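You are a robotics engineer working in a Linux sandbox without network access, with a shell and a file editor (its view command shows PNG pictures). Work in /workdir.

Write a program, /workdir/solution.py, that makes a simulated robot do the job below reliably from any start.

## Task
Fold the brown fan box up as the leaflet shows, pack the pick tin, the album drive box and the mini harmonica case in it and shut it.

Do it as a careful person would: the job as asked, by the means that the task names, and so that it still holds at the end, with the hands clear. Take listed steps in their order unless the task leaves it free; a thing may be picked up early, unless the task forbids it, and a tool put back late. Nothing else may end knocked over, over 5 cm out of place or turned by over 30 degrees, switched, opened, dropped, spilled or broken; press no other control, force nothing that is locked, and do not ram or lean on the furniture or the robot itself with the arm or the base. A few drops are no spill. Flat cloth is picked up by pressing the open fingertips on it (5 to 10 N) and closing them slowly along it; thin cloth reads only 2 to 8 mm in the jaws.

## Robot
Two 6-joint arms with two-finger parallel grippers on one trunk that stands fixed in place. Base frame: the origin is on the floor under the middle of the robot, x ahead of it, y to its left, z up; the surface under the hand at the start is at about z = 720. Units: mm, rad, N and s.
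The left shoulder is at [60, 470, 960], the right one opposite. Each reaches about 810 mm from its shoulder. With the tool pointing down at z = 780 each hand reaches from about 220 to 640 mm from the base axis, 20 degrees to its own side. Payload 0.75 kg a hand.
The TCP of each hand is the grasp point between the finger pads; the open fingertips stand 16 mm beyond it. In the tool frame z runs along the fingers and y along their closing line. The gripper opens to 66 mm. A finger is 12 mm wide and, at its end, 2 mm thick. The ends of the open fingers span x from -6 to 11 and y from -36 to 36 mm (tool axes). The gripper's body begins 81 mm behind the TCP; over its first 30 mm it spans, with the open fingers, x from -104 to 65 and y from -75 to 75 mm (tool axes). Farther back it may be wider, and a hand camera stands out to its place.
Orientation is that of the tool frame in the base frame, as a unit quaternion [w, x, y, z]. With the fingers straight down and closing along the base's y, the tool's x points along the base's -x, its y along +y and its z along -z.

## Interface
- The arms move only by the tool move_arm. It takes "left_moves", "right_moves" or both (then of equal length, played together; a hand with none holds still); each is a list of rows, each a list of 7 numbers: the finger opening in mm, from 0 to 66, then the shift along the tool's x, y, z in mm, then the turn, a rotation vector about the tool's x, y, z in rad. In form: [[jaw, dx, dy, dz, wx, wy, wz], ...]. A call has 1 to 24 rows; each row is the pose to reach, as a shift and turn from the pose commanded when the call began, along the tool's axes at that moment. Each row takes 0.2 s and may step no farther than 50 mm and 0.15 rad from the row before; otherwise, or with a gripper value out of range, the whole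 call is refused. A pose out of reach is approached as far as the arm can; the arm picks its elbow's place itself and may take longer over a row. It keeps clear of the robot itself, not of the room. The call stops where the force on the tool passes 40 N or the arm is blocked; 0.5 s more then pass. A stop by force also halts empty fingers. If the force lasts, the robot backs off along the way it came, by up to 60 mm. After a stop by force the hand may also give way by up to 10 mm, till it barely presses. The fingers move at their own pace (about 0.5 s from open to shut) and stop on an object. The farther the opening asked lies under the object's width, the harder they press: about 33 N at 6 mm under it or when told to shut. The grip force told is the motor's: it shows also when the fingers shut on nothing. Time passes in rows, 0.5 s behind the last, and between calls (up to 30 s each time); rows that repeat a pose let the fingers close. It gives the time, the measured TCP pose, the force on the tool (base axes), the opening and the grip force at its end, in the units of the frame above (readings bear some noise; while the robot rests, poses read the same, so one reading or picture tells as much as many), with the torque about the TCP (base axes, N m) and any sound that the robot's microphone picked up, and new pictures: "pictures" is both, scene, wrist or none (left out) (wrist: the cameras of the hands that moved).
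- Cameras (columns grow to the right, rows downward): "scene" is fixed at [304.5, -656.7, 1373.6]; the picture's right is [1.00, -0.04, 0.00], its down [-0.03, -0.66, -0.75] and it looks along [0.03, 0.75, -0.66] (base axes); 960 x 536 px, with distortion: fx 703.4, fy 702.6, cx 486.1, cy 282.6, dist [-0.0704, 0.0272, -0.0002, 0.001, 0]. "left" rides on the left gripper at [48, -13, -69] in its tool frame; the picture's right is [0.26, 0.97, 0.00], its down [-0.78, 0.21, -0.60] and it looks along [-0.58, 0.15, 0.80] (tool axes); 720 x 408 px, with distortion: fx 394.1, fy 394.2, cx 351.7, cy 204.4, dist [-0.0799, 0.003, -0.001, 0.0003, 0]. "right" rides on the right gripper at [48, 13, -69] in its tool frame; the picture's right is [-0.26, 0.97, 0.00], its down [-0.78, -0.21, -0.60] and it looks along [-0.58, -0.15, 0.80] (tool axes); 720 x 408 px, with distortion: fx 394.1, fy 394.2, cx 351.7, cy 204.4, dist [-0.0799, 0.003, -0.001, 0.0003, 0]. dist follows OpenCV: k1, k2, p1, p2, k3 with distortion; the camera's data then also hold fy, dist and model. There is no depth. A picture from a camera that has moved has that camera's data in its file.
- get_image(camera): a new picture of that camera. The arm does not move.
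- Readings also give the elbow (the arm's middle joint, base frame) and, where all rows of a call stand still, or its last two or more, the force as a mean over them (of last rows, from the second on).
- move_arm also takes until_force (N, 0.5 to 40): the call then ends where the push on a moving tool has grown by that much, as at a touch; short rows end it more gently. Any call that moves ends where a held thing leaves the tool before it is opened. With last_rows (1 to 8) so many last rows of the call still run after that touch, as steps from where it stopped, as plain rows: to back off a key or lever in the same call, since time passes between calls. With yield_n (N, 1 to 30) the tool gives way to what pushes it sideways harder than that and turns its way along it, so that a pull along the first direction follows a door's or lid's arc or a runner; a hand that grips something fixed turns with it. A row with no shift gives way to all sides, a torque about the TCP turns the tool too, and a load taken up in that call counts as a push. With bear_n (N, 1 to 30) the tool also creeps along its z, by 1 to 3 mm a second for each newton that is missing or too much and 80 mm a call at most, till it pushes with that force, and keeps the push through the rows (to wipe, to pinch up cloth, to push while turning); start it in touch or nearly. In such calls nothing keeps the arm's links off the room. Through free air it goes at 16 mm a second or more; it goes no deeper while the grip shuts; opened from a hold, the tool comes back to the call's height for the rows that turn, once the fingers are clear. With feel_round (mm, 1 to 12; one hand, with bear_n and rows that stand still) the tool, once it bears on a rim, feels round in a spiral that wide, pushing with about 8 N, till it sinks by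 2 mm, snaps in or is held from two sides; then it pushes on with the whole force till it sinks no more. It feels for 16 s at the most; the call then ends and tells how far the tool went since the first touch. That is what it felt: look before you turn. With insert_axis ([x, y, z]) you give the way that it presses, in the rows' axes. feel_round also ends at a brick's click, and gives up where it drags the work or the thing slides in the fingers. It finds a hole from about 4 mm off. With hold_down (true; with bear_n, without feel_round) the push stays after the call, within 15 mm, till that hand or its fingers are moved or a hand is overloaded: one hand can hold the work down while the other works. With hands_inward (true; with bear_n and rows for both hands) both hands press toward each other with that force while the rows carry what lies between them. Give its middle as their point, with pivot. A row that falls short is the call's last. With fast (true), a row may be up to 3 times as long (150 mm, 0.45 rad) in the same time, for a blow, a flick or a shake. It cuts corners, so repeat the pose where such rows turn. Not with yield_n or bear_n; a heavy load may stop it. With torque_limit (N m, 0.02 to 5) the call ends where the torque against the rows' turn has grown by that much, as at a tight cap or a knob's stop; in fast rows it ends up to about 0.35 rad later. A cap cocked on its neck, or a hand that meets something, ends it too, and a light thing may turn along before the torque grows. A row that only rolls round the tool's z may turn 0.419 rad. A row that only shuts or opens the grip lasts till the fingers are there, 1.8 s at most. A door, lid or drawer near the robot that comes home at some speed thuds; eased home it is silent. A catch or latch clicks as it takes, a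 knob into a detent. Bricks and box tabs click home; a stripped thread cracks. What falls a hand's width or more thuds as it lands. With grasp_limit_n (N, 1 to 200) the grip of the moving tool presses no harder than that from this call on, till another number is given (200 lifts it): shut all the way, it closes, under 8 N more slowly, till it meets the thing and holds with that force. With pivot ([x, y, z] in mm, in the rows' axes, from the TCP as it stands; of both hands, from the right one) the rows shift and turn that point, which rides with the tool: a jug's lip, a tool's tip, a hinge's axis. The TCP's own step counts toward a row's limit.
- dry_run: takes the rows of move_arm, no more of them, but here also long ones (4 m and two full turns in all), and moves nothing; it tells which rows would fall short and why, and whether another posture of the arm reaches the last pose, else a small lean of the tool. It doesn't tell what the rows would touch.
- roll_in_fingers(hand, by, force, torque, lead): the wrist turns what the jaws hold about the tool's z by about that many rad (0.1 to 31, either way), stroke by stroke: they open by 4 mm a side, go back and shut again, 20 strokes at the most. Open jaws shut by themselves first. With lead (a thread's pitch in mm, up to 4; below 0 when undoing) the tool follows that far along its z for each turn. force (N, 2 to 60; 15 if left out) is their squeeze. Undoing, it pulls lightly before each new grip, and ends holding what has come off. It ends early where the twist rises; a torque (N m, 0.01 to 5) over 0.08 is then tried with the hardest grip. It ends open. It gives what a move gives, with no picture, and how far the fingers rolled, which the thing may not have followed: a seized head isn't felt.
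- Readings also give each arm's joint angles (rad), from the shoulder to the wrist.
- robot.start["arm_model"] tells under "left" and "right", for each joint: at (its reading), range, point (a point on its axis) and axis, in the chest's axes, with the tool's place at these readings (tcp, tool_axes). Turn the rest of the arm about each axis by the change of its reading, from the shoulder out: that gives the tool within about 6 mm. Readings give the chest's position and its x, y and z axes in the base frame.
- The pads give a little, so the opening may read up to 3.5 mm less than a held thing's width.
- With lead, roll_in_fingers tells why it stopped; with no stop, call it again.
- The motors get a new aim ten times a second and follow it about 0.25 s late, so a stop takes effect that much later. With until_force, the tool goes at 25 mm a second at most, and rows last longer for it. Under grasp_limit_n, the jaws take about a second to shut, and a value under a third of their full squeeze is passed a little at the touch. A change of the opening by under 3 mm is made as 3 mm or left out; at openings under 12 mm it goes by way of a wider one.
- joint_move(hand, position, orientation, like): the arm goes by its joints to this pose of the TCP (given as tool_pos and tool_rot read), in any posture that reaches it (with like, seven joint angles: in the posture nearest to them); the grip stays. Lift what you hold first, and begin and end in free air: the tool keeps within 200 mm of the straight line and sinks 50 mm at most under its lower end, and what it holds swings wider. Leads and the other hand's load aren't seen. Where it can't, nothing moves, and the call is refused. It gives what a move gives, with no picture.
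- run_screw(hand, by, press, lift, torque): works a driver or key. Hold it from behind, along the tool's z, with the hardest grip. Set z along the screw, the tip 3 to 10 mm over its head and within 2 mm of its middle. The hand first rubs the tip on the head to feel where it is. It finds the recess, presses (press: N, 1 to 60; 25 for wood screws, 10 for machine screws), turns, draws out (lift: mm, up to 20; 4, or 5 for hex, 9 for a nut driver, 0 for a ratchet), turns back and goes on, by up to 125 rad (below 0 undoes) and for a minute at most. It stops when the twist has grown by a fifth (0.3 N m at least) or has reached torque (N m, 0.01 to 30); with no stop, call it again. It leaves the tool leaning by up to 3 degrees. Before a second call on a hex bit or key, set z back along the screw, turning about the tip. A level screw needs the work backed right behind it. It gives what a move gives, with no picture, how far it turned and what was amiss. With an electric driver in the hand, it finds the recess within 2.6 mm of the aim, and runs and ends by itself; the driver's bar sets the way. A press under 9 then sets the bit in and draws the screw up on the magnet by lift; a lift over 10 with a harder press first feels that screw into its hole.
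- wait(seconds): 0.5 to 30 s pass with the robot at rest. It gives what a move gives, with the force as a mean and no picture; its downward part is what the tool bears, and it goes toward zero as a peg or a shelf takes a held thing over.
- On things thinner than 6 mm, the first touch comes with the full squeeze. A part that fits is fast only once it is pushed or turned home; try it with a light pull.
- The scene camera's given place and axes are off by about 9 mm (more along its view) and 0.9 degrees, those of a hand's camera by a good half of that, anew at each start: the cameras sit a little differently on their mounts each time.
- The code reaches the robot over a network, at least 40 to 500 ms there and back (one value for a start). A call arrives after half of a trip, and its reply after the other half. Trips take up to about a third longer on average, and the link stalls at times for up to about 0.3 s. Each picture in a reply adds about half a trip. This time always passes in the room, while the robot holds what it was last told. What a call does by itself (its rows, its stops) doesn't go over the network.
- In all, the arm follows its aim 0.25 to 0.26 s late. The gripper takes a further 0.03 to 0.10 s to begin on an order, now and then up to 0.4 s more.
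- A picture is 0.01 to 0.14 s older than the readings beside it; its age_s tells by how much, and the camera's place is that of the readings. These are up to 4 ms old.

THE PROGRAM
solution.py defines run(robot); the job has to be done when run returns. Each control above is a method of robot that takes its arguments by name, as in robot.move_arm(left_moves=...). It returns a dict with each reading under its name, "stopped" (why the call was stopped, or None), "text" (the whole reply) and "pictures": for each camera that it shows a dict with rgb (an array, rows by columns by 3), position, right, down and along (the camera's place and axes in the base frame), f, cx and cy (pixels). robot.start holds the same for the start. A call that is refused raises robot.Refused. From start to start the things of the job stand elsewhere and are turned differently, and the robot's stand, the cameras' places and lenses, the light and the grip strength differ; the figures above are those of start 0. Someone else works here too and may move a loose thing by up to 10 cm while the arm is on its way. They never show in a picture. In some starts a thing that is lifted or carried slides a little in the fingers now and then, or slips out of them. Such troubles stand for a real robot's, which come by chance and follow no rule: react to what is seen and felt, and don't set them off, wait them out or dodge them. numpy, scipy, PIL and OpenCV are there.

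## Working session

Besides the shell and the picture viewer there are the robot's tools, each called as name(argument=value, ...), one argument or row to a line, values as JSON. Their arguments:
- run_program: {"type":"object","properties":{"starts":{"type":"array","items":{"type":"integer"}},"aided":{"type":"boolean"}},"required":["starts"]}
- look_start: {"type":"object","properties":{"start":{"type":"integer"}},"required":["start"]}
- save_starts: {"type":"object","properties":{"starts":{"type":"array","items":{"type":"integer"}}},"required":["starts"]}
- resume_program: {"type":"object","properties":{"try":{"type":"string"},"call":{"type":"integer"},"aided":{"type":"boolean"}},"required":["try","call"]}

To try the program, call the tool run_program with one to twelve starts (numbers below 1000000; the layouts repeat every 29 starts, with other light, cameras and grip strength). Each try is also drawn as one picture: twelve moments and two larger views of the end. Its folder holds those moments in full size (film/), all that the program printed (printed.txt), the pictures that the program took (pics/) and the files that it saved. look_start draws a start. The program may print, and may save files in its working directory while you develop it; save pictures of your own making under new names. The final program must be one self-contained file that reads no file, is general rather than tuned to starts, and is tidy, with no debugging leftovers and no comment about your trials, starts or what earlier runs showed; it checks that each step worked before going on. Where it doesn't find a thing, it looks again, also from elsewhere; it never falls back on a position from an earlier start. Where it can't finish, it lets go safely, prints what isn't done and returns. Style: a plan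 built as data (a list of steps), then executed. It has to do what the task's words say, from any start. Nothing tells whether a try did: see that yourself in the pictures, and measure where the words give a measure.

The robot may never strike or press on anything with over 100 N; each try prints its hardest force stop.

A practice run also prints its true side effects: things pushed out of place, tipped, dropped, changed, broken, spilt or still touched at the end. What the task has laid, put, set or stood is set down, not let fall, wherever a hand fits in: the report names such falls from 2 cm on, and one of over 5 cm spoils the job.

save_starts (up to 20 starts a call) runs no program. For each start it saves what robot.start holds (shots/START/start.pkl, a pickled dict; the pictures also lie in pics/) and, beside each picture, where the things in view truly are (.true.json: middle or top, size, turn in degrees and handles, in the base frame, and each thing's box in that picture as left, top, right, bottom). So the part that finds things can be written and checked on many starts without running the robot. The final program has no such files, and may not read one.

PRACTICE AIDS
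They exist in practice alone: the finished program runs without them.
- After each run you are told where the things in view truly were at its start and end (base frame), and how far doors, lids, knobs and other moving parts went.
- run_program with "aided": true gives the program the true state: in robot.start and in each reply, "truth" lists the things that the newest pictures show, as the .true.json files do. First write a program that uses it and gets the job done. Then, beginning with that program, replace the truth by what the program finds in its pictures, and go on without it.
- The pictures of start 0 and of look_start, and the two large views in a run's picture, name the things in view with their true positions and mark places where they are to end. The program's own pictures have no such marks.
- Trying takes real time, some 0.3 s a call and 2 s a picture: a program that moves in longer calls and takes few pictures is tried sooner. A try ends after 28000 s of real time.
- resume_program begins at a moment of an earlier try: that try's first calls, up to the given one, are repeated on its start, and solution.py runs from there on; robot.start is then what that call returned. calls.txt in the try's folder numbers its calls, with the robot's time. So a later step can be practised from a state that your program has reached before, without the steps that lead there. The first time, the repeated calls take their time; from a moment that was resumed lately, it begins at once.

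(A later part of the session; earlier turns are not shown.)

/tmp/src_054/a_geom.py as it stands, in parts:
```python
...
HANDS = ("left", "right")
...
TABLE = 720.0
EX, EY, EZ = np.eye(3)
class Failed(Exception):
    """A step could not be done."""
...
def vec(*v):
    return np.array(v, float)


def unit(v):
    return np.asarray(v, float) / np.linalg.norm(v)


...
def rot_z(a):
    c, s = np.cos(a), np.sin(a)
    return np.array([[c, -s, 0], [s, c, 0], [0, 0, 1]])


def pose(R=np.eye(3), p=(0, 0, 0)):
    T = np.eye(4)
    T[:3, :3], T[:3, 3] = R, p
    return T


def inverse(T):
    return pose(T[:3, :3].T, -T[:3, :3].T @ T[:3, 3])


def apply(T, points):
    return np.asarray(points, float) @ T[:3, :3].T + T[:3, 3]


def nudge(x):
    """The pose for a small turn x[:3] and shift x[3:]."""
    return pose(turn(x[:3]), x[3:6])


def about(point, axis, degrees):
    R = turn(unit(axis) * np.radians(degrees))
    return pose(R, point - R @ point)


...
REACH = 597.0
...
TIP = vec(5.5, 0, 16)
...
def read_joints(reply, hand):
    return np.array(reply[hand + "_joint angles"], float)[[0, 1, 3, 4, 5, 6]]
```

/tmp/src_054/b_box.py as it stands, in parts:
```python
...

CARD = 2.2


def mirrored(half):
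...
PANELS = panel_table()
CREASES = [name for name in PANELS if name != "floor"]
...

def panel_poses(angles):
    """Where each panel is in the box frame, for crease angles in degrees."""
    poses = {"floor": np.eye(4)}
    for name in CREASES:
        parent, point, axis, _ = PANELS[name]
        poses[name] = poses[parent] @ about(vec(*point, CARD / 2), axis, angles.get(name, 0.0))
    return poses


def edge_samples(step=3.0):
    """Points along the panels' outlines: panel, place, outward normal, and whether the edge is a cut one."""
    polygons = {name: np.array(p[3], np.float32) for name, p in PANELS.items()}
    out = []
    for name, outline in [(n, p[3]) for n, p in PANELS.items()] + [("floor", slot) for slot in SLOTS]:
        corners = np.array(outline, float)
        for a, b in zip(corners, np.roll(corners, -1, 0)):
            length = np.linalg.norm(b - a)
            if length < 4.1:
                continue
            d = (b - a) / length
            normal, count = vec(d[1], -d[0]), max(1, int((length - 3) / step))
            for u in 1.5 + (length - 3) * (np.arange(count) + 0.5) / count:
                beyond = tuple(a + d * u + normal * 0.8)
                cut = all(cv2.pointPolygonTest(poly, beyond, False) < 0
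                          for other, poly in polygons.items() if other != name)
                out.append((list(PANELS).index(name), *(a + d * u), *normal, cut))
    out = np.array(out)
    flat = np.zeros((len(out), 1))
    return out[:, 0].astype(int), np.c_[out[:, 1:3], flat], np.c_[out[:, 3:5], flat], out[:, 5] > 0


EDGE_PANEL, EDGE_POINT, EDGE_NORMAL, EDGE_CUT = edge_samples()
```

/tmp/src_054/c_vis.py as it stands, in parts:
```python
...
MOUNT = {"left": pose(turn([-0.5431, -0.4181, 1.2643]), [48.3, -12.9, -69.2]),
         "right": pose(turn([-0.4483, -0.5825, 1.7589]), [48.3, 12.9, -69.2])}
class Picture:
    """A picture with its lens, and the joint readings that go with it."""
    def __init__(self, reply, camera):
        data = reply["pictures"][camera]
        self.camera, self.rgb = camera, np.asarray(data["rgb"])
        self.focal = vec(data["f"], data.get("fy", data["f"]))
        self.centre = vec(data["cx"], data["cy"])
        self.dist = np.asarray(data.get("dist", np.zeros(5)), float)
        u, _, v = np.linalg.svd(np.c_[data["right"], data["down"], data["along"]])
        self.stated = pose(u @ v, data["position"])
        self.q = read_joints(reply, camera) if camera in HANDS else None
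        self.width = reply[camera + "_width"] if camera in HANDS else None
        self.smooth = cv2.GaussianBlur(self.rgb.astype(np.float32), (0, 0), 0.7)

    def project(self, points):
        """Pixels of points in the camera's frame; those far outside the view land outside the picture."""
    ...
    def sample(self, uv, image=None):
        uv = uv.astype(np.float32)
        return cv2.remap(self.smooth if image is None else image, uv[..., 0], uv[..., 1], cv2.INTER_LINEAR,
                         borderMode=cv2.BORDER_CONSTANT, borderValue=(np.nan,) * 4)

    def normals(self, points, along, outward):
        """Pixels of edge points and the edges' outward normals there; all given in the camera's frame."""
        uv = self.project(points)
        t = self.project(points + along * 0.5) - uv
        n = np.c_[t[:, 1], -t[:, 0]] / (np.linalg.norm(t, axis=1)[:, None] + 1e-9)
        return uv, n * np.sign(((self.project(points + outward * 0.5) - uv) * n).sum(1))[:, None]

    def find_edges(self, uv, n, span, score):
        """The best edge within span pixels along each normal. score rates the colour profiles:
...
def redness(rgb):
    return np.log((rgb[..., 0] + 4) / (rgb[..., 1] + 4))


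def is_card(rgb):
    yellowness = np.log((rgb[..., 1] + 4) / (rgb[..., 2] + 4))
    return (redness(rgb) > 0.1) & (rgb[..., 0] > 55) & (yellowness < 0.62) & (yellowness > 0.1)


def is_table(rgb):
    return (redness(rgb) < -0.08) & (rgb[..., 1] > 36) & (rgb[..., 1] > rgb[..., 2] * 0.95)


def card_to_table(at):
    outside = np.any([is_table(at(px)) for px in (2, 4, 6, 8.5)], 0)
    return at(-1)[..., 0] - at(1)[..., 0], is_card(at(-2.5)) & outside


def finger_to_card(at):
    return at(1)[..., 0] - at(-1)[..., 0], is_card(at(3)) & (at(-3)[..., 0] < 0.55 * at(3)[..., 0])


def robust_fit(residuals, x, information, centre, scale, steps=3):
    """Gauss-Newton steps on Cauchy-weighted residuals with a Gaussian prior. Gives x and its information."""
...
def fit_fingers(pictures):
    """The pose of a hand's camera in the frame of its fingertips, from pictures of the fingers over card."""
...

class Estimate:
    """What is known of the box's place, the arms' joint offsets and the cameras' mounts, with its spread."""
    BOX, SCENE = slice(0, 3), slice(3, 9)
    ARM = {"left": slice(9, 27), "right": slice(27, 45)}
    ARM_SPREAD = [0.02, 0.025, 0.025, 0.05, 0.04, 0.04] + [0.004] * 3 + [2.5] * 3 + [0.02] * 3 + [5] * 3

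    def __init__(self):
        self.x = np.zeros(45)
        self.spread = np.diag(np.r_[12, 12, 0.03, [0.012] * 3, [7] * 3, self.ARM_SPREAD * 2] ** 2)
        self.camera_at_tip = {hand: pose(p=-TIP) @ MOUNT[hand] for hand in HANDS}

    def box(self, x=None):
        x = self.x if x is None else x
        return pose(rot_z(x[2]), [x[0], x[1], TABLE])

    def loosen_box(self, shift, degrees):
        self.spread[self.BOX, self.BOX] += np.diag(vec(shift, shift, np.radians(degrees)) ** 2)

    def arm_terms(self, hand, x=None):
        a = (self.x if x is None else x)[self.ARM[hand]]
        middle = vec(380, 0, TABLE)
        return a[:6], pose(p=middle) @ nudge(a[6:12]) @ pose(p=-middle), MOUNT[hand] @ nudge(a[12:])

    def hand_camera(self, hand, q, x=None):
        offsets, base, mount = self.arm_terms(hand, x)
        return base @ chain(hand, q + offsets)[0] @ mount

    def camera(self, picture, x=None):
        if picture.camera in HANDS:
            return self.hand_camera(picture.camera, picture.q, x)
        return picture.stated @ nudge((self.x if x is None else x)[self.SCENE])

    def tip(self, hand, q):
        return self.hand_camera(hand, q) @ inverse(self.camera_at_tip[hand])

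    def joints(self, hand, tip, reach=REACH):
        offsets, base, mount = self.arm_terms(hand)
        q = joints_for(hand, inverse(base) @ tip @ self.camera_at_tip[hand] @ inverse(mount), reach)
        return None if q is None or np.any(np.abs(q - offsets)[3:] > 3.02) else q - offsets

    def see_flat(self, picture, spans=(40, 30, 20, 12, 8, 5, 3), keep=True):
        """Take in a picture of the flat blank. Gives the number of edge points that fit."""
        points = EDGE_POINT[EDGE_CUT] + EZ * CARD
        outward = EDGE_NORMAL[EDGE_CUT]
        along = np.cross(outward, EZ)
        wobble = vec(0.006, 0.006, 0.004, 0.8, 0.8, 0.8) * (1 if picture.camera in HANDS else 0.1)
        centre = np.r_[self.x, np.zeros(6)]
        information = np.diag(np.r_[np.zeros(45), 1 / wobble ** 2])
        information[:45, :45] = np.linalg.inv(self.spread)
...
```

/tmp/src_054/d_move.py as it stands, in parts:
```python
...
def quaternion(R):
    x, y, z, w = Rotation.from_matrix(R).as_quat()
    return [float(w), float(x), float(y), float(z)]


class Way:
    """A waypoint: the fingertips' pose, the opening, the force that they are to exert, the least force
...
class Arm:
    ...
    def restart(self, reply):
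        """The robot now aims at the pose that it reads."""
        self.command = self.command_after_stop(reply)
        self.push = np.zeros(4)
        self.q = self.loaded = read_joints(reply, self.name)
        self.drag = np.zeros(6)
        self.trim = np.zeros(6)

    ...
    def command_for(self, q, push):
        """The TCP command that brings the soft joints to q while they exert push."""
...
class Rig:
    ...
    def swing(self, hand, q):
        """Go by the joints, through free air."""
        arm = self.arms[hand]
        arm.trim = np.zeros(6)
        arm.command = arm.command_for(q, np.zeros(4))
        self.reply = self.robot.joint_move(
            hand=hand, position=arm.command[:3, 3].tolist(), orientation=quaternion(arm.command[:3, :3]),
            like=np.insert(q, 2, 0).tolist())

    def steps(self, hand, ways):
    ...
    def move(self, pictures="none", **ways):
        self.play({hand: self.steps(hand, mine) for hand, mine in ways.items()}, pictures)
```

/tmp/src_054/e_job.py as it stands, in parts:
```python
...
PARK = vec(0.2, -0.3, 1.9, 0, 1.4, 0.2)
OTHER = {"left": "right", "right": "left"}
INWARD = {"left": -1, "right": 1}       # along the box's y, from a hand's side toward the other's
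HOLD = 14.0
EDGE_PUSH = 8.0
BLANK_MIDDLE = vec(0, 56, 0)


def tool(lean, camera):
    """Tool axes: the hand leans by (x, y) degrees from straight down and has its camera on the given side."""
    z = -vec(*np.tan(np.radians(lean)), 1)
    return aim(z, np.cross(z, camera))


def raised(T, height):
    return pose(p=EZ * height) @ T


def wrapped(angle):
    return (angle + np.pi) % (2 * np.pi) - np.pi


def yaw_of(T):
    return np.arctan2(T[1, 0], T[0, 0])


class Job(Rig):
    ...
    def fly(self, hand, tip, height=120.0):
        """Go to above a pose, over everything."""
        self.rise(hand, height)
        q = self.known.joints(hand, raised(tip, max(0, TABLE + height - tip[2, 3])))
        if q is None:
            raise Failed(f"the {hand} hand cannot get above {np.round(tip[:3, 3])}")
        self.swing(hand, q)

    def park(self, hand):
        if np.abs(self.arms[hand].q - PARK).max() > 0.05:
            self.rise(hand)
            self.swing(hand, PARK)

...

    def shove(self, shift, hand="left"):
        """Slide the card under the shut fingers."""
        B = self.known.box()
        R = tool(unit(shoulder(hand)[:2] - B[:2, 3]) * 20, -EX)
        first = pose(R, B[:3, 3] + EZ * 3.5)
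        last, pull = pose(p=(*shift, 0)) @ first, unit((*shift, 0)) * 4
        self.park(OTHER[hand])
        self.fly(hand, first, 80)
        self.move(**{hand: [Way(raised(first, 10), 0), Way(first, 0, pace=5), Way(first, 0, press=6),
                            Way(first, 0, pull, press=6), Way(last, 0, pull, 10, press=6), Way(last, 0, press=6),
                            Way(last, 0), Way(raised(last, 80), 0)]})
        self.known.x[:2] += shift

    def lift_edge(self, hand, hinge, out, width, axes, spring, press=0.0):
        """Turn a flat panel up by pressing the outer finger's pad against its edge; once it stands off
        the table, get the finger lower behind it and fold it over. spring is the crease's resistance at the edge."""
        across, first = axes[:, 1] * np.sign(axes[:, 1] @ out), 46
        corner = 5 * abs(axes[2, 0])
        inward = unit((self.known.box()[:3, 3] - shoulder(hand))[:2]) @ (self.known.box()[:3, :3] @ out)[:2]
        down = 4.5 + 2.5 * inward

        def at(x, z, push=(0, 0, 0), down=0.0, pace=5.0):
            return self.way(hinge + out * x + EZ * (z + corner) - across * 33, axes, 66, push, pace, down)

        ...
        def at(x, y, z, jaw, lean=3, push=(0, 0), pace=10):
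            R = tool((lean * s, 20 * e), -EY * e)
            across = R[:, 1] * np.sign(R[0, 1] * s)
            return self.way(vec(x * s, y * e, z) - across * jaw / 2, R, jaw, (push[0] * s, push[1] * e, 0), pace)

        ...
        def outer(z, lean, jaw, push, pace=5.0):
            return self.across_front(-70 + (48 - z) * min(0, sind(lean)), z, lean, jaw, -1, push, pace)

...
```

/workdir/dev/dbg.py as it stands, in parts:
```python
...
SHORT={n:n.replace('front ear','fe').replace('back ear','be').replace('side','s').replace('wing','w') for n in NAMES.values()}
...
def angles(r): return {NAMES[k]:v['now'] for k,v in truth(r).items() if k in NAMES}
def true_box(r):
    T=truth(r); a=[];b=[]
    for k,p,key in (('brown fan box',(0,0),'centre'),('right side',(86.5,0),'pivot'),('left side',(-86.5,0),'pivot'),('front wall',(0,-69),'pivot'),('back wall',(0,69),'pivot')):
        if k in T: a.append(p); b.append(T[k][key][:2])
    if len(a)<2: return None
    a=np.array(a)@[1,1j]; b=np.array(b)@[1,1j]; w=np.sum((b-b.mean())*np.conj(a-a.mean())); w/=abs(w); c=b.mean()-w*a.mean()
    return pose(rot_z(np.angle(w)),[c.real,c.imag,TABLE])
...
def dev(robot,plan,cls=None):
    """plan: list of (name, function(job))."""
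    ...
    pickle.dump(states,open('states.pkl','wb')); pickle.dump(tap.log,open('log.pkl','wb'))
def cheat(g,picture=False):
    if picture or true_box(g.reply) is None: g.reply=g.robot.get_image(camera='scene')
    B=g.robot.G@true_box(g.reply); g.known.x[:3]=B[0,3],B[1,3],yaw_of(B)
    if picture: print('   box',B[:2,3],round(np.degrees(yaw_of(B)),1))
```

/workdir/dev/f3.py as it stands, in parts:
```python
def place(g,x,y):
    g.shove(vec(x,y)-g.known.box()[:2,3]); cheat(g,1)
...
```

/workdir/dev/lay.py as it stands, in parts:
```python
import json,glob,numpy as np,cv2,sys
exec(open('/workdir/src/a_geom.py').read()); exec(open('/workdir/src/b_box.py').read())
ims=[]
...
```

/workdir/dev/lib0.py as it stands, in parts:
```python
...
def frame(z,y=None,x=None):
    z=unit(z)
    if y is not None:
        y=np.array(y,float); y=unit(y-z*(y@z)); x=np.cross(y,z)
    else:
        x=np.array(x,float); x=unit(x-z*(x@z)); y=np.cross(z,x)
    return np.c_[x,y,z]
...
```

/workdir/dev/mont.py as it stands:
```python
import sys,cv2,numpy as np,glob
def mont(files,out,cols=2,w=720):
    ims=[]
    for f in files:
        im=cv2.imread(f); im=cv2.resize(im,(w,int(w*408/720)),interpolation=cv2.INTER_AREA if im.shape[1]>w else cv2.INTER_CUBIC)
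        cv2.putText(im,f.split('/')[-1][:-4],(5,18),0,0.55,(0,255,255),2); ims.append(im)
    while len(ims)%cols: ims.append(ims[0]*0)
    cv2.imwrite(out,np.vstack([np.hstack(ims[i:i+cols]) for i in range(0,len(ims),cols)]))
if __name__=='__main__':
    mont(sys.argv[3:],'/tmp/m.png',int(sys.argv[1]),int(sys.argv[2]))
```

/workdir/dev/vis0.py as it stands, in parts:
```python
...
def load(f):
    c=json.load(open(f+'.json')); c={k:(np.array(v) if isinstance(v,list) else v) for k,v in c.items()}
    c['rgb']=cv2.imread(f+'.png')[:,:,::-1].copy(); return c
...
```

```bash
cd /workdir; python3 - <<'EOF'
s=open('src/b_box.py').read()
a=s.index('SLOTS = ')
s=s[:a]+'''

def panel_poses(angles):
    """Where each panel is in the box frame, for the creases' angles in degrees."""
    poses = {"floor": np.eye(4)}
    for name, angle in zip(CREASES, angles):
        parent, point, axis, _ = PANELS[name]
        poses[name] = poses[parent] @ about(vec(*point, CARD / 2), axis, angle)
    return np.array(list(poses.values()))


def placed(poses, panels, points):
    """Points of the flat blank, each moved with its panel."""
    return np.einsum("nij,nj->ni", poses[panels, :3, :3], points) + poses[panels, :3, 3]


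def edge_samples(step=3.0):
    """Points along the panels' outlines: panel, place and outward normal."""
    out = []
    for index, (*_, outline) in enumerate(PANELS.values()):
        corners = np.array(outline, float)
        for a, b in zip(corners, np.roll(corners, -1, 0)):
            length = np.linalg.norm(b - a)
            d, count = (b - a) / length, int((length - 3) / step)
            out += [(index, *(a + d * u), 0, d[1], -d[0], 0) for u in 1.5 + (length - 3) * (np.arange(count) + 0.5) / max(count, 1)]
    out = np.array(out)
    return out[:, 0].astype(int), out[:, 1:4], out[:, 4:]


def face_samples(step=19.0):
    """Points spread over the panels: panel and place."""
    grid = [(x, y) for x in np.arange(-6.5, 7) * step for y in np.arange(-162, 285, step)]
    out = np.array([(index, x, y, CARD) for index, (*_, outline) in enumerate(PANELS.values()) for x, y in grid
                    if cv2.pointPolygonTest(np.array(outline, np.float32), (x, y), False) > 0])
    return out[:, 0].astype(int), out[:, 1:]


EDGE_PANEL, EDGE_POINT, EDGE_NORMAL = edge_samples()
FACE_PANEL, FACE_POINT = face_samples()
SLABS = [np.array([(x, y, z) for x, y in outline for z in (0, CARD)]) for *_, outline in PANELS.values()]


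'''
open('src/b_box.py','w').write(s)

s=open('src/c_vis.py').read()
s=s.replace('''(0, 0), 0.7)
''','''(0, 0), 0.7)
        self.signs = is_card(self.smooth).astype(np.float32) - is_table(self.smooth)
''',1)
s=s.replace('''    def normals(self''','''    def covered(self, poses):
        """A mask of what the panels cover, given their poses in the camera's frame."""
        mask = np.zeros(self.signs.shape, np.float32)
        for T, slab in zip(poses, SLABS):
            corners = apply(T, slab)
            uv = self.project(np.r_[corners, (corners + np.roll(corners, 2, 0)) / 2])
            cv2.fillConvexPoly(mask, cv2.convexHull(np.round(uv * 8).astype(np.int32)), 1.0, shift=3)
        return mask

    def silhouette(self, poses):
        """The edge samples on the box's silhouette: panels, points, pixels and outward normals."""
        R = poses[EDGE_PANEL, :3, :3]
        under, outward = placed(poses, EDGE_PANEL, EDGE_POINT), np.einsum("nij,nj->ni", R, EDGE_NORMAL)
        uv, n = self.normals(under, np.cross(outward, R[:, :, 2]), outward)
        over = self.project(under + R[:, :, 2] * CARD)
        top = (((over - uv) * n).sum(1) > 0)[:, None]
        uv = np.where(top, over, uv)
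        free = (self.sample(uv[:, None] + n[:, None] * vec(2.5, 6)[:, None], self.covered(poses)) < 0.5).all(1)
        return EDGE_PANEL[free], (EDGE_POINT + top * EZ * CARD)[free], uv[free], n[free]

    def normals(self''',1)
a=s.index('def card_to_table'); b=s.index('def finger_to_card')
s=s[:a]+'''def card_to_table(at):
    inside = np.any([is_card(at(-px)) for px in (2, 4, 6)], 0)
    outside = np.any([is_table(at(px)) for px in (2, 4, 6)], 0)
    return 100 * (redness(at(-1)) - redness(at(1))), inside & outside


'''+s[b:]
a=s.index('class Estimate:')
s=s[:a]+'''class Estimate:
    """What is known of the box's place and folds, the arms' joint offsets and the cameras' mounts, with its spread."""
    BOX, SCENE, FOLDS, SIZE = slice(0, 3), slice(3, 9), slice(45, 59), 59
    ARM = {"left": slice(9, 27), "right": slice(27, 45)}
    ARM_SPREAD = [0.02, 0.025, 0.025, 0.05, 0.04, 0.04] + [0.004] * 3 + [2.5] * 3 + [0.02] * 3 + [5] * 3

    def __init__(self):
        self.x = np.zeros(self.SIZE)
        self.spread = np.diag(np.r_[40, 40, 0.2, [0.012] * 3, [7] * 3, self.ARM_SPREAD * 2, [0.05] * 14] ** 2)
        self.camera_at_tip = {hand: pose(p=-TIP) @ MOUNT[hand] for hand in HANDS}

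    def box(self, x=None):
        x = self.x if x is None else x
        return pose(rot_z(x[2]), [x[0], x[1], TABLE])

    def loosen_box(self, shift, degrees):
        self.spread[self.BOX, self.BOX] += np.diag(vec(shift, shift, np.radians(degrees)) ** 2)

    def expect(self, crease, angle, doubt):
        """A crease should now have that angle, give or take doubt."""
        k = self.FOLDS.start + CREASES.index(crease)
        self.spread[k], self.spread[:, k] = 0, 0
        self.x[k], self.spread[k, k] = angle, doubt ** 2

    def angle(self, crease):
        return self.x[self.FOLDS.start + CREASES.index(crease)]

    def doubt(self, crease):
        return np.sqrt(np.diag(self.spread)[self.FOLDS.start + CREASES.index(crease)])

'''+s[s.index('    def arm_terms'):s.index('    def see_flat')]+'''    def search(self, pictures, reach, swing):
        """The place (x, y, yaw) at which the box covers most card and least table,
        within reach (mm) and swing (degrees) of where it is thought to be."""
        points = placed(panel_poses(self.x[self.FOLDS]), FACE_PANEL, FACE_POINT)
        views = [(picture, inverse(self.camera(picture))) for picture in pictures]

        def best(middle, reach, step, yaw):
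            line = np.arange(-reach, reach + 1, step)
            grid = np.array([(middle[0] + a, middle[1] + b, TABLE) for a in line for b in line])
            world = grid[:, None] + points @ rot_z(yaw).T
            score = sum(np.nan_to_num(picture.sample(picture.project(apply(T, world)), picture.signs)).mean(1)
                        for picture, T in views)
            score -= 1e-4 * np.linalg.norm(grid[:, :2] - self.x[:2], axis=1) + 0.01 * abs(yaw - self.x[2])
            return score.max(), *grid[score.argmax(), :2], yaw

        coarse = sorted(best(self.x, reach, 15, self.x[2] + np.radians(a)) for a in np.arange(-swing, swing + 1, 10))
        return vec(*max(best(found[1:], 20, 4, found[3] + np.radians(a))
                        for found in coarse[-1 - swing // 40:] for a in np.arange(-7.5, 8, 2.5))[1:])

    def fit(self, picture, place):
        """Fit the box's edges in a picture, starting with the box at place. Gives the new estimate, its
        information, how many edge points agree, how many speak against it, and how unlikely it was beforehand."""
        wobble = vec(0.006, 0.006, 0.004, 0.8, 0.8, 0.8) * (1 if picture.camera in HANDS else 0.1)
        centre = np.r_[self.x, np.zeros(6)]
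        information = np.diag(np.r_[np.zeros(self.SIZE), 1 / wobble ** 2])
        information[:self.SIZE, :self.SIZE] = np.linalg.inv(self.spread)

        def poses(x):
            return inverse(self.camera(picture, x) @ nudge(x[self.SIZE:])) @ self.box(x) @ panel_poses(x[self.FOLDS])

        x = np.r_[place, centre[3:]]
        for span in (24, 16, 10, 6, 4, 3):
            panels, points, uv, n = picture.silhouette(poses(x))
            found, edge = picture.find_edges(uv, n, span, card_to_table) if len(uv) else ([], None)
            if np.sum(found) < 15:
                return None

            def residuals(x):
                return ((picture.project(placed(poses(x), panels[found], points[found])) - edge[found]) * n[found]).sum(1)

            x, total = robust_fit(residuals, x, information, centre, span / 5)
        inside, outside = picture.sample(uv[None] + n * vec(-5, 5)[:, None, None], picture.signs)
        self.last = panels[found], points[found], residuals(x), poses(x)
        return (x, total, int((np.abs(residuals(x)) < 1.5).sum()), int(((inside < -0.5) | (outside > 0.5)).sum()),
                (x - centre) @ information @ (x - centre))

    def take(self, x, information):
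        self.x, self.spread = x[:self.SIZE], np.linalg.inv(information)[:self.SIZE, :self.SIZE]


'''
open('src/c_vis.py','w').write(s)
EOF
cat > dev/core.py <<'EOF'
import glob,pickle,sys,time,json
exec(''.join(open(f).read() for f in sorted(glob.glob('/workdir/src/[a-y]_*.py'))))
exec(open('/workdir/dev/dbg.py').read())
np.set_printoptions(precision=2,suppress=True,linewidth=200)
EOF
cat > dev/t1.py <<'EOF'
from core import *
import collections
for run,B in(('005_start12',(422,25,-159)),('005_start17',(441.5,90,8))):
    D=pickle.load(open(f'/workdir/runs/{run}/log.pkl','rb')); K=Estimate(); K.x[:3]=380,150,0
    t=time.time(); K.x[:3]=K.search([Picture(D['start'],c) for c in('scene','left','right')],240,180); print(K.x[:2],np.degrees(K.x[2]),time.time()-t)
    pics=[Picture(D['scene'],'scene')]+[Picture(l['r'],l['h']) for l in D['log'][::4] if l['r'].get('pictures')]
    acc=collections.defaultdict(list); out=[]
    for p in pics:
        t=time.time(); pl=K.search([p],45,10); r=K.fit(p,pl)
        if r is None: out.append('-'); continue
        K.take(*r[:2]); pa,pt,res,P=K.last; out.append(f'{p.camera[0]}{r[2]}/{r[3]}/{r[4]:.0f}/{np.median(abs(res)):.2f}')
        z=placed(P,pa,pt)[:,2]
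        for a,b,c,d in zip(pa,pt,res,z):
            k=np.argmin(np.linalg.norm(EDGE_POINT[:,:2]-b[:2],axis=1)+100*(EDGE_PANEL!=a)); n=EDGE_NORMAL[k]
            acc[list(PANELS)[a].rstrip('+-'),round(abs(n[0]),1),round(n[1],1),int(b[2]>0)].append(c*d/p.focal[0])
    print(' '.join(out),time.time()-t); print(K.x[:2],np.degrees(K.x[2]))
    print('; '.join(f'{k[0]} {k[1]} {k[2]} {"top" if k[3] else "bot"} {np.median(v):.1f}' for k,v in sorted(acc.items()) if len(v)>25))
EOF
cd dev; python3 t1.py
```

```text
[421.  15.] -157.5 1.8391754627227783
s393/0/1/0.13 l126/5/2/0.16 l46/0/1/0.19 l70/0/2/0.28 l60/0/3/0.23 l118/5/8/0.16 l81/0/2/0.14 l56/0/2/0.16 r98/0/1/0.16 r36/0/1/0.25 r94/1/3/0.23 r24/2/0/0.27 r78/0/5/0.33 r89/3/1/0.24 r67/5/5/0.33 r69/1/1/0.15 0.1540968418121338
[421.36  26.14] -158.7525105195803
back ear 0.0 1.0 top -0.3; back ear 0.9 0.5 top -0.1; back ear 1.0 -0.0 top 0.2; flap 0.0 1.0 top -0.0; flap 1.0 0.3 top 0.1; front ear 0.0 -1.0 bot -0.1; front ear 0.0 -1.0 top -0.1; front ear 0.9 -0.4 top 0.1; front ear 1.0 -0.0 top 0.1; inner 0.0 -1.0 bot -0.1; inner 0.0 -1.0 top 0.0; inner 1.0 -0.0 top -0.1; side 1.0 -0.0 top -0.0; wing 0.4 0.9 top 0.1; wing 1.0 -0.0 top 0.1
[451.  97.] 7.499999999999999 1.7542459964752197
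s383/9/2/0.10 l81/1/2/0.31 l93/2/7/0.21 l63/0/3/0.37 l55/1/2/0.22 l87/1/8/0.30 l79/1/2/0.26 l139/0/3/0.25 r165/9/2/0.30 r92/0/2/0.26 r34/0/3/0.20 r240/0/12/0.18 r120/0/2/0.27 r42/0/1/0.16 r156/1/2/0.26 r56/0/0/0.14 0.15429234504699707
[439.68  85.09] 7.940945529870528
back ear 0.0 1.0 top -0.3; back ear 0.9 0.5 top 0.1; back ear 1.0 -0.0 bot 0.2; back ear 1.0 -0.0 top 0.1; flap 0.0 1.0 top -0.1; flap 1.0 0.3 top -0.1; front ear 0.0 -1.0 bot -0.1; front ear 0.0 -1.0 top -0.1; front ear 0.9 -0.4 top 0.1; front ear 1.0 -0.0 top 0.2; inner 0.0 -1.0 bot -0.0; inner 0.0 -1.0 top -0.0; inner 1.0 -0.0 bot -0.3; inner 1.0 -0.0 top -0.1; side 1.0 -0.0 bot -0.1; side 1.0 -0.0 top -0.0; wing 0.4 0.9 top 0.3; wing 1.0 -0.0 bot 0.0; wing 1.0 -0.0 top -0.0
```

```bash
cd /workdir; python3 - <<'EOF'
s=open('src/c_vis.py').read()
s=s[:s.index('    def take(self')]+'''    def see(self, picture, reach=30, swing=0):
        """Take in a picture if it shows the box about where it is thought to be."""
        result = self.fit(picture, self.search([picture], reach, swing))
        if result is None:
            return False
        x, information, agree, against, surprise = result
        self.note = f"{picture.camera[0]}{agree}/{against}/{surprise:.0f}"
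        if agree < 40 or against > 0.3 * agree or surprise > 60:
            return False
        self.x, self.spread = x[:self.SIZE], np.linalg.inv(information)[:self.SIZE, :self.SIZE]
        return True

    def find(self, pictures, reach, swing):
        """Search for a box that may be anywhere nearby."""
        before = self.x.copy(), self.spread.copy()
        self.x[self.BOX] = self.search(pictures, reach, swing)
        self.loosen_box(25, 8)
        if any([self.see(picture, 45, 10) for picture in pictures]):
            return True
        self.x, self.spread = before
        return False

    def top_view(self, picture, xs, ys, height=0.0):
        """A picture's colours on a level grid; rows go with x."""
        grid = np.stack(np.broadcast_arrays(xs[:, None], ys[None], TABLE + height), -1)
        return picture.sample(picture.project(apply(inverse(self.camera(picture)), grid)))

    def room(self, pictures):
        """The free table round the flat blank: least y, greatest y and greatest x."""
        xs, ys = np.arange(210, 680, 3.0), np.arange(-450, 660, 3.0)
        free = np.any([is_table(self.top_view(picture, xs, ys)) for picture in pictures], 0).astype(np.uint8)
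        for slab in SLABS:
            corners = (apply(self.box(), slab)[:, 1::-1] - (ys[0], xs[0])) / 3
            cv2.fillConvexPoly(free, cv2.convexHull(np.round(corners).astype(np.int32)), 1)
        taken = cv2.morphologyEx(1 - free, cv2.MORPH_OPEN, np.ones((11, 11), np.uint8)) > 0
        self.map = free, taken
        lane, middle = taken[(xs > 230) & (xs < 520)].any(0), apply(self.box(), BLANK_MIDDLE)[1]
        low, high = ys[lane & (ys < middle)].max(initial=ys[0]), ys[lane & (ys > middle)].min(initial=ys[-1])
        ahead = taken[:, (ys > low + 80) & (ys < high - 80)].any(1)
        return low, high, xs[ahead & (xs > 500)].min(initial=xs[-1])


'''
open('src/c_vis.py','w').write(s)

s=open('src/b_box.py').read()
s=s.replace("CARD = 2.2\n","CARD = 2.2\nBLANK_MIDDLE = vec(0, 56, 0)\n")
open('src/b_box.py','w').write(s)

s=open('src/d_move.py').read()
s=s.replace('''        arm.command = arm.command_for(q, np.zeros(4))
        self.reply = self.robot.joint_move(
            hand=hand, position=arm.command[:3, 3].tolist(), orientation=quaternion(arm.command[:3, :3]),
            like=np.insert(q, 2, 0).tolist())
''','''        before = dict(vars(arm))
        arm.command = arm.command_for(q, np.zeros(4))
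        try:
            self.reply = self.robot.joint_move(
                hand=hand, position=arm.command[:3, 3].tolist(), orientation=quaternion(arm.command[:3, :3]),
                like=np.insert(q, 2, 0).tolist())
        except self.robot.Refused as refusal:
            vars(arm).update(before)
            raise Failed(f"the {hand} arm would not go: {refusal}") from None
        if self.reply["stopped"]:
            for each in self.arms.values():
                each.restart(self.reply)
            raise Failed(f"the {hand} arm was stopped: {self.reply['stopped']}")
''')
open('src/d_move.py','w').write(s)

s=open('src/e_job.py').read()
s=s.replace("BLANK_MIDDLE = vec(0, 56, 0)\n","")
a=s.index('    def shove(self'); b=s.index('    def lift_edge')
s=s[:a]+'''    # ---- looking

    def viewpoint(self, hand, target, distance, lean=(0, 22), camera=None):
        """A pose from which the hand's camera sees target just past the fingertips, or None.
        The lean's y counts toward the hand's own side; it is raised where the reach asks for that."""
        for more in (0, 8, 16, 24):
            R = tool((lean[0], -INWARD[hand] * (lean[1] + more)), EY * INWARD[hand] if camera is None else camera)
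            tip = pose(R, target + R @ unit(self.known.camera_at_tip[hand][:3, 3]) * distance)
            if self.known.joints(hand, tip, REACH - 8) is not None and clear_of_shelf(tip):
                return tip
        return None

    def snap(self, hand, tip=None, cameras="wrist"):
        """Pictures with the jaws open, from a pose or from where the hand is."""
        if tip is not None:
            self.fly(hand, tip, tip[2, 3] - TABLE)
        self.move(cameras, **{hand: [Way(self.goal(hand), 66)]})
        return [Picture(self.reply, camera) for camera in (hand, "scene") if camera in self.reply["pictures"]]

    def look(self, hand, spot, distance=170.0, cameras="both"):
        """Find the box again, looking down on a spot of it; from farther and with the other hand if need be."""
        for eye, farther in ((hand, 0), (hand, 130), (OTHER[hand], 130)):
            if eye != hand:
                if eye in self.held:
                    break
                self.park(hand)
            tip = self.viewpoint(eye, apply(self.known.box(), (*spot, 0)), distance + farther)
            if tip is None:
                continue
            pictures = self.snap(eye, tip, "both" if farther else cameras)
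            if self.known.see(pictures[0]):
                for picture in pictures[1:]:
                    self.known.see(picture)
                return pictures
            if self.known.find(pictures, 135, 40):
                return pictures
        raise Failed("the box is not to be seen")

    def survey(self):
        """Find the blank and the free table round it."""
        pictures = [Picture(self.robot.start, "scene")]
        for hand in HANDS:
            self.swing(hand, PARK)
        for hand, x, y in (("right", 340, -90), ("right", 440, -60), ("left", 340, 250), ("left", 450, 220)):
            if hand == "left":
                self.park("right")
            pictures += self.snap(hand, self.viewpoint(hand, vec(x, y, TABLE), 350))
        self.known.x[:2] = 380, 150
        if not self.known.find(pictures, 225, 180):
            raise Failed("the flat box is not to be seen")
        pictures += self.calibrate("left")
        self.low, self.high, self.ahead = self.known.room(pictures)

    def calibrate(self, hand):
        """Look at the flat blank in several postures, to learn how the arm and its camera truly sit."""
        self.park(OTHER[hand])
        inward, pictures = EY * INWARD[hand], []
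        ends = sorted((vec(0, 130, 0), vec(0, -105, 0)), key=lambda end: apply(self.known.box(), end) @ inward)
        for end, x, distance, lean, camera in (
                (0, -60, 130, (0, 25), inward), (1, 50, 150, (-15, 30), inward + EX), (0, 70, 110, (10, 18), inward),
                (0, 0, 190, (0, 25), -EX), (1, -40, 150, (12, 12), inward - EX), (0, 70, 130, (-5, 5), -EX)):
            tip = self.viewpoint(hand, apply(self.known.box(), ends[end]) + EX * x, distance, lean, camera)
            if tip is not None:
                pictures += self.snap(hand, tip)
                if not self.known.see(pictures[-1], 45, 10):
                    self.known.find(pictures[-1:], 135, 40)
        for y in (56, 110, 0):
            tip = self.viewpoint(hand, apply(self.known.box(), (0, y, 0)) + inward * 25, 60)
            if tip is not None:
                pictures += self.snap(hand, tip)
                fingers = fit_fingers(pictures)
                if fingers is not None:
                    self.known.camera_at_tip[hand] = fingers
                    return pictures
        raise Failed(f"the {hand} fingers are not to be seen over the card")

    # ---- bringing the blank into place

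    def middle_for(self, yaw, wish):
        """The place nearest to wish at which the middle of the blank, turned by yaw, leaves it free."""
        corners = (np.concatenate(SLABS) - BLANK_MIDDLE) @ rot_z(yaw).T
        low, high = self.low + 8 - corners[:, 1].min(), self.high - 8 - corners[:, 1].max()
        y = np.clip(wish[1], low, high) if low < high else (low + high) / 2
        return vec(min(wish[0], self.ahead - 12 - corners[:, 0].max()), y, TABLE)

    def slide(self, paths):
        """Slide the card under the shut fingers of one hand or both, which follow these points."""
        ways = {}
        for hand, path in paths.items():
            R = tool((-8, -INWARD[hand] * 28), EY * INWARD[hand])
            tips = [pose(R, (*point[:2], TABLE + 3.5)) for point in path]
            pulls = [unit(b - a + 1e-6 * EX) * DRAG for a, b in zip(path, path[1:])]
            ways[hand] = ([Way(raised(tips[0], 12), 0), Way(tips[0], 0, pace=5), Way(tips[0], 0, press=6)],
                          [Way(tip, 0, pull, 40, 6) for tip, pull in zip(tips, pulls[:1] + pulls)]
                          + [Way(tips[-1], 0, pulls[-1], press=6)] * 2 + [Way(tips[-1], 0, press=6), Way(tips[-1], 0)],
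                          [Way(raised(tips[-1], 80), 0)])
        for hand in paths:
            self.fly(hand, ways[hand][0][0].tip, 80)
        for part in range(3):
            self.move(**{hand: ways[hand][part] for hand in paths})

    def shove(self, hand, spot, shift):
        """Slide the card by a spot of it."""
        first = apply(self.known.box(), spot)
        self.park(OTHER[hand])
        self.slide({hand: np.linspace(first, first + (*shift, 0), 2 + int(np.linalg.norm(shift) / 10))})
        self.known.x[:2] += shift
        self.known.loosen_box(8, 5)

    def place_blank(self):
        """Turn the blank, between two fingertips, till its lid points to the left."""
        wish = vec(NEAR_SIDE_X, self.low + FRONT_ROOM + BLANK_MIDDLE[1])
        shift = (self.middle_for(self.known.x[2], wish) - apply(self.known.box(), BLANK_MIDDLE))[:2]
        if np.linalg.norm(shift) > 40:
            self.shove("left", BLANK_MIDDLE, shift)
            self.look("left", BLANK_MIDDLE[:2], 250)
        self.calibrate("right")
        for _ in range(7):
            yaw, middle = wrapped(self.known.x[2]), apply(self.known.box(), BLANK_MIDDLE)
            off = middle - self.middle_for(0, wish)
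            if abs(yaw) < np.radians(3) and np.abs(off).max() < 7:
                return
            stroke = -yaw / np.ceil(abs(yaw) / np.radians(80))
            goal = self.middle_for(yaw + stroke, wish)
            u = np.linspace(0, 1, 2 + int((abs(stroke) * 70 + np.linalg.norm(goal - middle)) / 7))
            middles = np.array([self.middle_for(yaw + stroke * v, middle + (goal - middle) * v) for v in u])
            middles += np.outer(np.clip(1 - 3 * u, 0, 1), middle - middles[0])
            spokes = np.array([rot_z(stroke * (v - 0.5)) @ EY * 70 for v in u])
            self.park("right")
            self.slide({"left": middles + spokes, "right": middles - spokes})
            self.known.x[2] = yaw + stroke
            self.known.x[:2] = (middles[-1] - rot_z(yaw + stroke) @ BLANK_MIDDLE)[:2]
            self.known.loosen_box(10, 8)
            self.park("right")
            self.look("left", BLANK_MIDDLE[:2], 250)
        raise Failed("the blank would not turn")

    # ---- folding

'''+s[b:]
s=s.replace("EDGE_PUSH = 8.0\n","EDGE_PUSH = 8.0\nDRAG = 4.0\nNEAR_SIDE_X = 392.0\nFRONT_ROOM = 200.0\nBODY = np.array([(x, y, -97) for x in (-110, 60) for y in (-75, 75)] + [(0, -36, 0), (0, 36, 0)])\n")
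s=s.replace("def wrapped(",'''def clear_of_shelf(tip):
    """Whether the hand keeps off the shelf on which the arms stand."""
    corners = apply(tip, BODY)
    return bool(np.all((corners[:, 0] > 190) | (corners[:, 2] > 860)))


def wrapped(''')
open('src/e_job.py','w').write(s)

s=open('dev/dbg.py').read()
s=s.replace("def cheat(",'''def spy(g):
    """Print how each picture fits."""
    see=Estimate.see
    def f(K,p,*a):
        K.note=p.camera[0]+'-'; ok=see(K,p,*a); TB=true_box(g.reply); d=''
        if ok and TB is not None:
            D=inverse(TB)@K.box(); d=f' off{D[:2,3]} {np.degrees(yaw_of(D)):.1f}'
        if ok:
            an=angles(g.reply); d+=''.join(f' {SHORT[n]}={K.angle(n):.0f}({an[n]:.0f})' for n in an if abs(K.angle(n)-an[n])>2.5)
        print('   see',K.note,'' if ok else 'NO',d); return ok
    Estimate.see=f
def cheat(''')
open('dev/dbg.py','w').write(s)
EOF
cat > dev/k1.py <<'EOF'
def surv(g):
    g.robot.quiet=True; spy(g); g.survey(); print('room',g.low,g.high,g.ahead,'box',g.known.x[:2],np.degrees(g.known.x[2]))
    cv2.imwrite('map.png',g.known.map[0]*120+g.known.map[1].astype(np.uint8)*255)
def run(robot):
    dev(robot,[('survey',surv),('place',lambda g:(g.place_blank(),print('box',g.known.x[:2],np.degrees(g.known.x[2])))),
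    ])
EOF
python3 dev/mk.py k1.py
```

```text
(no output)
```

run_program(
  starts=[0],
  aided=true,
)

```text
start 0: the program ran to its end; ended at 123 s after 65 calls; force stops 1, the hardest at 40 N; side effects: fan box is still touched; picture: runs/055_start0/film.png
truly, at the start (base frame, mm): brown fan box middle [345.0, 195.0, 721.0], turned 152.0 degrees; pick tin middle [312.0, -200.0, 732.0], turned -94.0 degrees; brown fan box inside top [344.0, 193.0, 723.0], turned 152.0 degrees; album drive box middle [386.0, -200.0, 733.0], turned -90.0 degrees; mini harmonica case middle [456.0, -200.0, 734.0], turned -86.0 degrees; merchandise tray middle [384.0, -200.0, 725.0], turned -90.0 degrees; folded tour t-shirt middle [431.0, -391.0, 772.0], turned -90.0 degrees; folded tour t-shirt middle [427.0, -389.0, 751.0], turned -89.0 degrees; brown fan box back wall middle [301.0, 113.0, 721.0], turned to -0.0 degrees (shut 90.0, open 0.0); brown fan box left lid wing middle [346.0, -15.0, 721.0], turned to 0.0 degrees (shut 90.0, open 0.0); folded tour t-shirt middle [427.0, -395.0, 730.0], turned -91.0 degrees; brown fan box right back ear middle [204.0, 166.0, 721.0], turned to 0.0 degrees (shut 90.0, open 0.0); brown fan box left back ear middle [398.0, 61.0, 721.0], turned to 0.0 degrees (shut 90.0, open 0.0); brown fan box right side middle [248.0, 247.0, 721.0], turned to 0.0 degrees (shut 90.0, open 0.0); brown fan box left side middle [443.0, 143.0, 721.0], turned to -0.0 degrees (shut 90.0, open 0.0); brown fan box lid middle [259.0, 35.0, 721.0], turned to -0.0 degrees (shut 90.0, open 0.0)
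truly, at the end (base frame, mm): brown fan box middle [435.0, 129.0, 721.0], turned 114.0 degrees; pick tin middle [312.0, -200.0, 732.0], turned -94.0 degrees; brown fan box inside top [434.0, 128.0, 723.0], turned 114.0 degrees; album drive box middle [386.0, -200.0, 733.0], turned -90.0 degrees; mini harmonica case middle [456.0, -200.0, 734.0], turned -86.0 degrees; brown fan box right side middle [390.0, 230.0, 722.0], turned to 1.0 degrees (shut 90.0, open 0.0); brown fan box left back ear middle [396.0, -10.0, 722.0], turned to 0.3 degrees (shut 90.0, open 0.0); brown fan box right back ear middle [305.0, 192.0, 723.0], turned to 1.3 degrees (shut 90.0, open 0.0); brown fan box back wall middle [350.0, 91.0, 721.0], turned to -0.0 degrees (shut 90.0, open 0.0); brown fan box left lid wing middle [308.0, -38.0, 722.0], turned to 0.7 degrees (shut 90.0, open 0.0); brown fan box lid middle [270.0, 55.0, 721.0], turned to 0.0 degrees (shut 90.0, open 0.0); brown fan box left side middle [481.0, 28.0, 722.0], turned to 0.6 degrees (shut 90.0, open 0.0); brown fan box right front ear middle [476.0, 269.0, 722.0], turned to 0.3 degrees (shut 90.0, open 0.0); brown fan box right lid wing middle [226.0, 145.0, 722.0], turned to 0.4 degrees (shut 90.0, open 0.0); brown fan box front wall middle [520.0, 167.0, 722.0], turned to 0.5 degrees (shut 90.0, open 0.0); brown fan box lid flap middle [194.0, 20.0, 722.0], turned to 0.0 degrees (shut 90.0, open 0.0)
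truly, parts that move: brown fan box back wall turns from 90 (shut) to 0 (open) degrees: -0 at the start, -0 to 0.1 on the way, -0 at the end; brown fan box left lid wing turns from 90 (shut) to 0 (open) degrees: 0 at the start, 0 to 0.7 on the way, 0.7 at the end; brown fan box right back ear turns from 90 (shut) to 0 (open) degrees: 0 at the start, 0 to 1.3 on the way, 1.3 at the end; brown fan box left back ear turns from 90 (shut) to 0 (open) degrees: 0 at the start, 0 to 0.3 on the way, 0.3 at the end; brown fan box right side turns from 90 (shut) to 0 (open) degrees: 0 at the start, 0 to 1 on the way, 1 at the end; brown fan box left side turns from 90 (shut) to 0 (open) degrees: -0 at the start, -0 to 0.6 on the way, 0.6 at the end; brown fan box lid turns from 90 (shut) to 0 (open) degrees: -0 at the start, -0.1 to -0 on the way, 0 at the end; brown fan box lid flap turns from 90 (shut) to 0 (open) degrees: 0 at the start, 0 to 0 on the way, 0 at the end
== survey @ 0
   see s214/0/2   off[-0.3  4.6] 0.4
   see r86/0/1   off[-1.4  3.3] 0.3
   see r114/0/1   off[-5.1  0.4] 0.1
   see l184/0/2   off[-3.6  0.8] 0.3
   see l172/14/1   off[-1.5  1. ] 0.3
   see l121/0/1   off[-1.1  1.8] 0.3
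   see l113/6/4   off[-3.2  3.5] 0.2
   see l87/0/3   off[-0.6  4.4] 0.4
   see l131/0/4   off[2.6 5.9] 0.6
   see l65/1/3   off[4.5 3.8] 0.6
   see l89/0/1   off[4.5 3.6] 0.6
room -147.0 414.0 606.0 box [339.3 194. ] 152.2057184572009
== place @ 29
   see l204/0/2   off[4.4 6. ] 0.3
   see s196/0/4   off[4.7 3.8] 0.4
   see r127/0/2   off[4.6 3.5] 0.4
   see r149/1/11   off[5.1 5. ] 0.2
   see r211/0/3   off[4.7 5.4] 0.3
   see r116/0/3   off[4.5 5.7] 0.3
   see l8/138/3 NO 
   see l230/0/3   off[2.1 7.2] 0.1
   see s203/0/1   off[2.8 6.5] 0.3
65 l [62 23  5] e[22 17  2] F[-4 -2 -1] w0 r [-33 121   7] e[-40 -21   3] F[0 6 2] w0 | be+=1 box[-16   2] -19 stopped in row 13 (left hand): the force on the tool passed its limit at 40 N (the readings are from after the stop); the commanded pose is now the measured one
^^^^^^^^^^^^^^^^^^^^^^^^^^^^^^^
  File "solution.py", line 871, in slide
    self.move(**{hand: ways[hand][part] for hand in paths})
    ~~~~~~~~~^^^^^^^^^^^^^^^^^^^^^^^^^^^^^^^^^^^^^^^^^^^^^^
  File "solution.py", line 680, in move
    self.play({hand: self.steps(hand, mine) for hand, mine in ways.items()}, pictures)
    ~~~~~~~~~^^^^^^^^^^^^^^^^^^^^^^^^^^^^^^^^^^^^^^^^^^^^^^^^^^^^^^^^^^^^^^^^^^^^^^^^^
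  File "solution.py", line 664, in play
    raise Failed(f"the arm was stopped: {trouble}")
<run_path>.Failed: the arm was stopped: stopped in row 13 (left hand): the force on the tool passed its limit at 40 N (the readings are from after the stop); the commanded pose is now the measured one

{'be+': 1}
```

```bash
cd /workdir; cat > dev/lg.py <<'EOF'
from core import *
import pickle
run=sys.argv[1]; a=int(sys.argv[2]); b=int(sys.argv[3]) if len(sys.argv)>3 else 9999
for l in pickle.load(open(glob.glob(f'/workdir/runs/{run}*/log.pkl')[0],'rb')):
    if not a<=l['n']<=b: continue
    K=Estimate(); K.x,K.camera_at_tip=l['known']; r=l['r']; s=f"{l['n']} {l['name'][:5]} t{r['time']:.0f}"
    for h in l['hs']:
        p=K.tip(h,read_joints(r,h))[:3,3]; g=K.tip(h,l['arms'][h]['q'])[:3,3]
        s+=f" | {h[0]} {(p-EZ*720).round().astype(int)} e{(p-g).round().astype(int)} F{np.round(r[h+'_ft_force']).astype(int)} w{r[h+'_width']:.0f}"
    B=true_box(r)
    if B is not None: s+=f" box {B[:2,3].round()} {np.degrees(yaw_of(B)):.0f}"
    print(s,(r.get('stopped') or '')[:60])
EOF
cd dev; python3 lg.py 055 28; cd ..; ls runs/055_start0/film; python3 dev/mont.py 2 640 runs/055_start0/film/11*.png runs/055_start0/map.png
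```

```text
28 joint t48 | l [325 121  48] e[-1  1 -2] F[0 0 2] w66 box [345. 195.] 152 
29 move_ t49 | l [325 121  48] e[-1  1 -2] F[1 0 2] w66 box [345. 195.] 152 
30 move_ t50 | l [326 120  80] e[0 0 0] F[ 0 -1 -4] w66 box [345. 195.] 152 
31 joint t52 | l [313 144  80] e[-1  0  0] F[ 4 -5 -3] w66 box [345. 195.] 152 
32 move_ t54 | l [314 144   4] e[0 0 1] F[-4  5 18] w0 box [346. 194.] 152 
33 move_ t58 | l [395 109   6] e[3 0 2] F[ 2 -1 -5] w0 box [425. 160.] 152 
34 move_ t59 | l [391 109  86] e[-1  0  2] F[ 0 -1 -4] w0 box [425. 160.] 152 
35 move_ t62 | l [392 109 249] e[0 0 1] F[ 1 -1 -5] w0 box [425. 160.] 152 
36 joint t63 | l [408  84 247] e[ 1  1 -1] F[-6  6 -2] w0 box [425. 160.] 152 
37 move_ t64 | l [408  84 248] e[1 1 0] F[-5  4 -1] w66 box [425. 160.] 152 
38 joint t67 | l [339 410 319] e[0 0 3] F[ 7 -2  2] w66 box [425. 160.] 152 
39 joint t70 | r [318  46 128] e[-1  0  0] F[-5 -7  1] w66 box [425. 160.] 152 
40 move_ t71 | r [318  46 128] e[-1  0  0] F[-4 -6  1] w66 box [425. 160.] 152 
41 joint t73 | r [468  26 102] e[ 3 -4 -1] F[-10  -8   2] w66 box [425. 160.] 152 
42 move_ t74 | r [468  27 103] e[ 3 -3  0] F[-10  -9   1] w66 box [425. 160.] 152 
43 move_ t76 | r [465  30 159] e[ 3 -3 -3] F[ 3  2 -5] w66 box [425. 160.] 152 
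44 joint t78 | r [273  -2 165] e[-1  0  0] F[ 5  7 -1] w66 box [425. 160.] 152 
45 move_ t79 | r [273  -2 165] e[-1  0  1] F[ 5  8 -2] w66 box [425. 160.] 152 
46 joint t81 | r [362  54 113] e[0 0 2] F[ -8 -13   0] w66 box [425. 160.] 152 
47 move_ t82 | r [362  54 112] e[1 1 1] F[ -6 -11   0] w66 box [425. 160.] 152 
48 joint t84 | r [404 118  55] e[ 1 -2 -2] F[2 2 0] w66 box [425. 160.] 152 
49 move_ t85 | r [403 117  53] e[ 0 -3 -4] F[-4 -5  1] w66 box [425. 160.] 152 
50 move_ t87 | r [404 119 119] e[ 1 -1 -1] F[ 2  1 -5] w66 box [425. 160.] 152 
51 joint t89 | r [ 345 -416  319] e[0 0 3] F[5 1 2] w66 box [425. 160.] 152 
52 joint t91 | l [348 164  78] e[-1  1 -2] F[2 0 3] w66 box [425. 160.] 152 
53 joint t94 | r [432  53  80] e[-3  1  0] F[-7 -7  2] w66 box [425. 160.] 152 
54 move_ t96 | l [349 162   4] e[1 0 1] F[-5  4 19] w0 | r [435  53   6] e[0 1 3] F[-1 -1 10] w0 box [425. 159.] 152 
55 move_ t101 | l [400 162   7] e[ 0 -2  3] F[ 0  0 -2] w0 | r [315  56   8] e[2 2 4] F[ 1  3 -4] w0 box [432. 145.] 133 
56 move_ t103 | l [399 164  84] e[0 0 1] F[ 0  0 -5] w0 | r [315  56  83] e[1 2 0] F[ 1  2 -5] w0 box [432. 145.] 133 
57 move_ t104 | r [313  55 119] e[ 0  1 -1] F[ 0  1 -5] w0 box [432. 145.] 133 
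58 joint t107 | r [ 345 -416  319] e[0 0 2] F[6 1 1] w0 box [432. 145.] 133 
59 move_ t110 | l [401 164 248] e[ 1 -1  0] F[ 1  0 -4] w0 box [432. 145.] 133 
60 joint t111 | l [371  82 246] e[-1 -1 -2] F[-5  5 -2] w0 box [432. 145.] 133 
61 move_ t112 | l [372  81 247] e[ 0 -2 -1] F[0 0 1] w66 box [432. 145.] 133 
62 joint t115 | l [345 164  78] e[-1  1 -2] F[1 0 2] w66 box [432. 145.] 133 
63 joint t117 | r [420  47  79] e[-2  1 -1] F[-5 -7  2] w0 box [432. 145.] 133 
64 move_ t119 | l [347 163   4] e[1 0 1] F[-3  2 13] w0 | r [422  48   7] e[-1  2  3] F[ 4  4 12] w0 box [432. 145.] 133 
65 move_ t122 | l [366 172   5] e[-28   4   2] F[ 4 -2 -1] w0 | r [360  36   7] e[ 42 -15   3] F[-4 -4  2] w0 box [435. 129.] 114 stopped in row 13 (left hand): the force on the tool passed 
00_0s.png
01_13s.png
02_26s.png
03_36s.png
04_48s.png
05_59s.png
06_64s.png
07_76s.png
08_87s.png
09_101s.png
10_112s.png
11_123s.png
```

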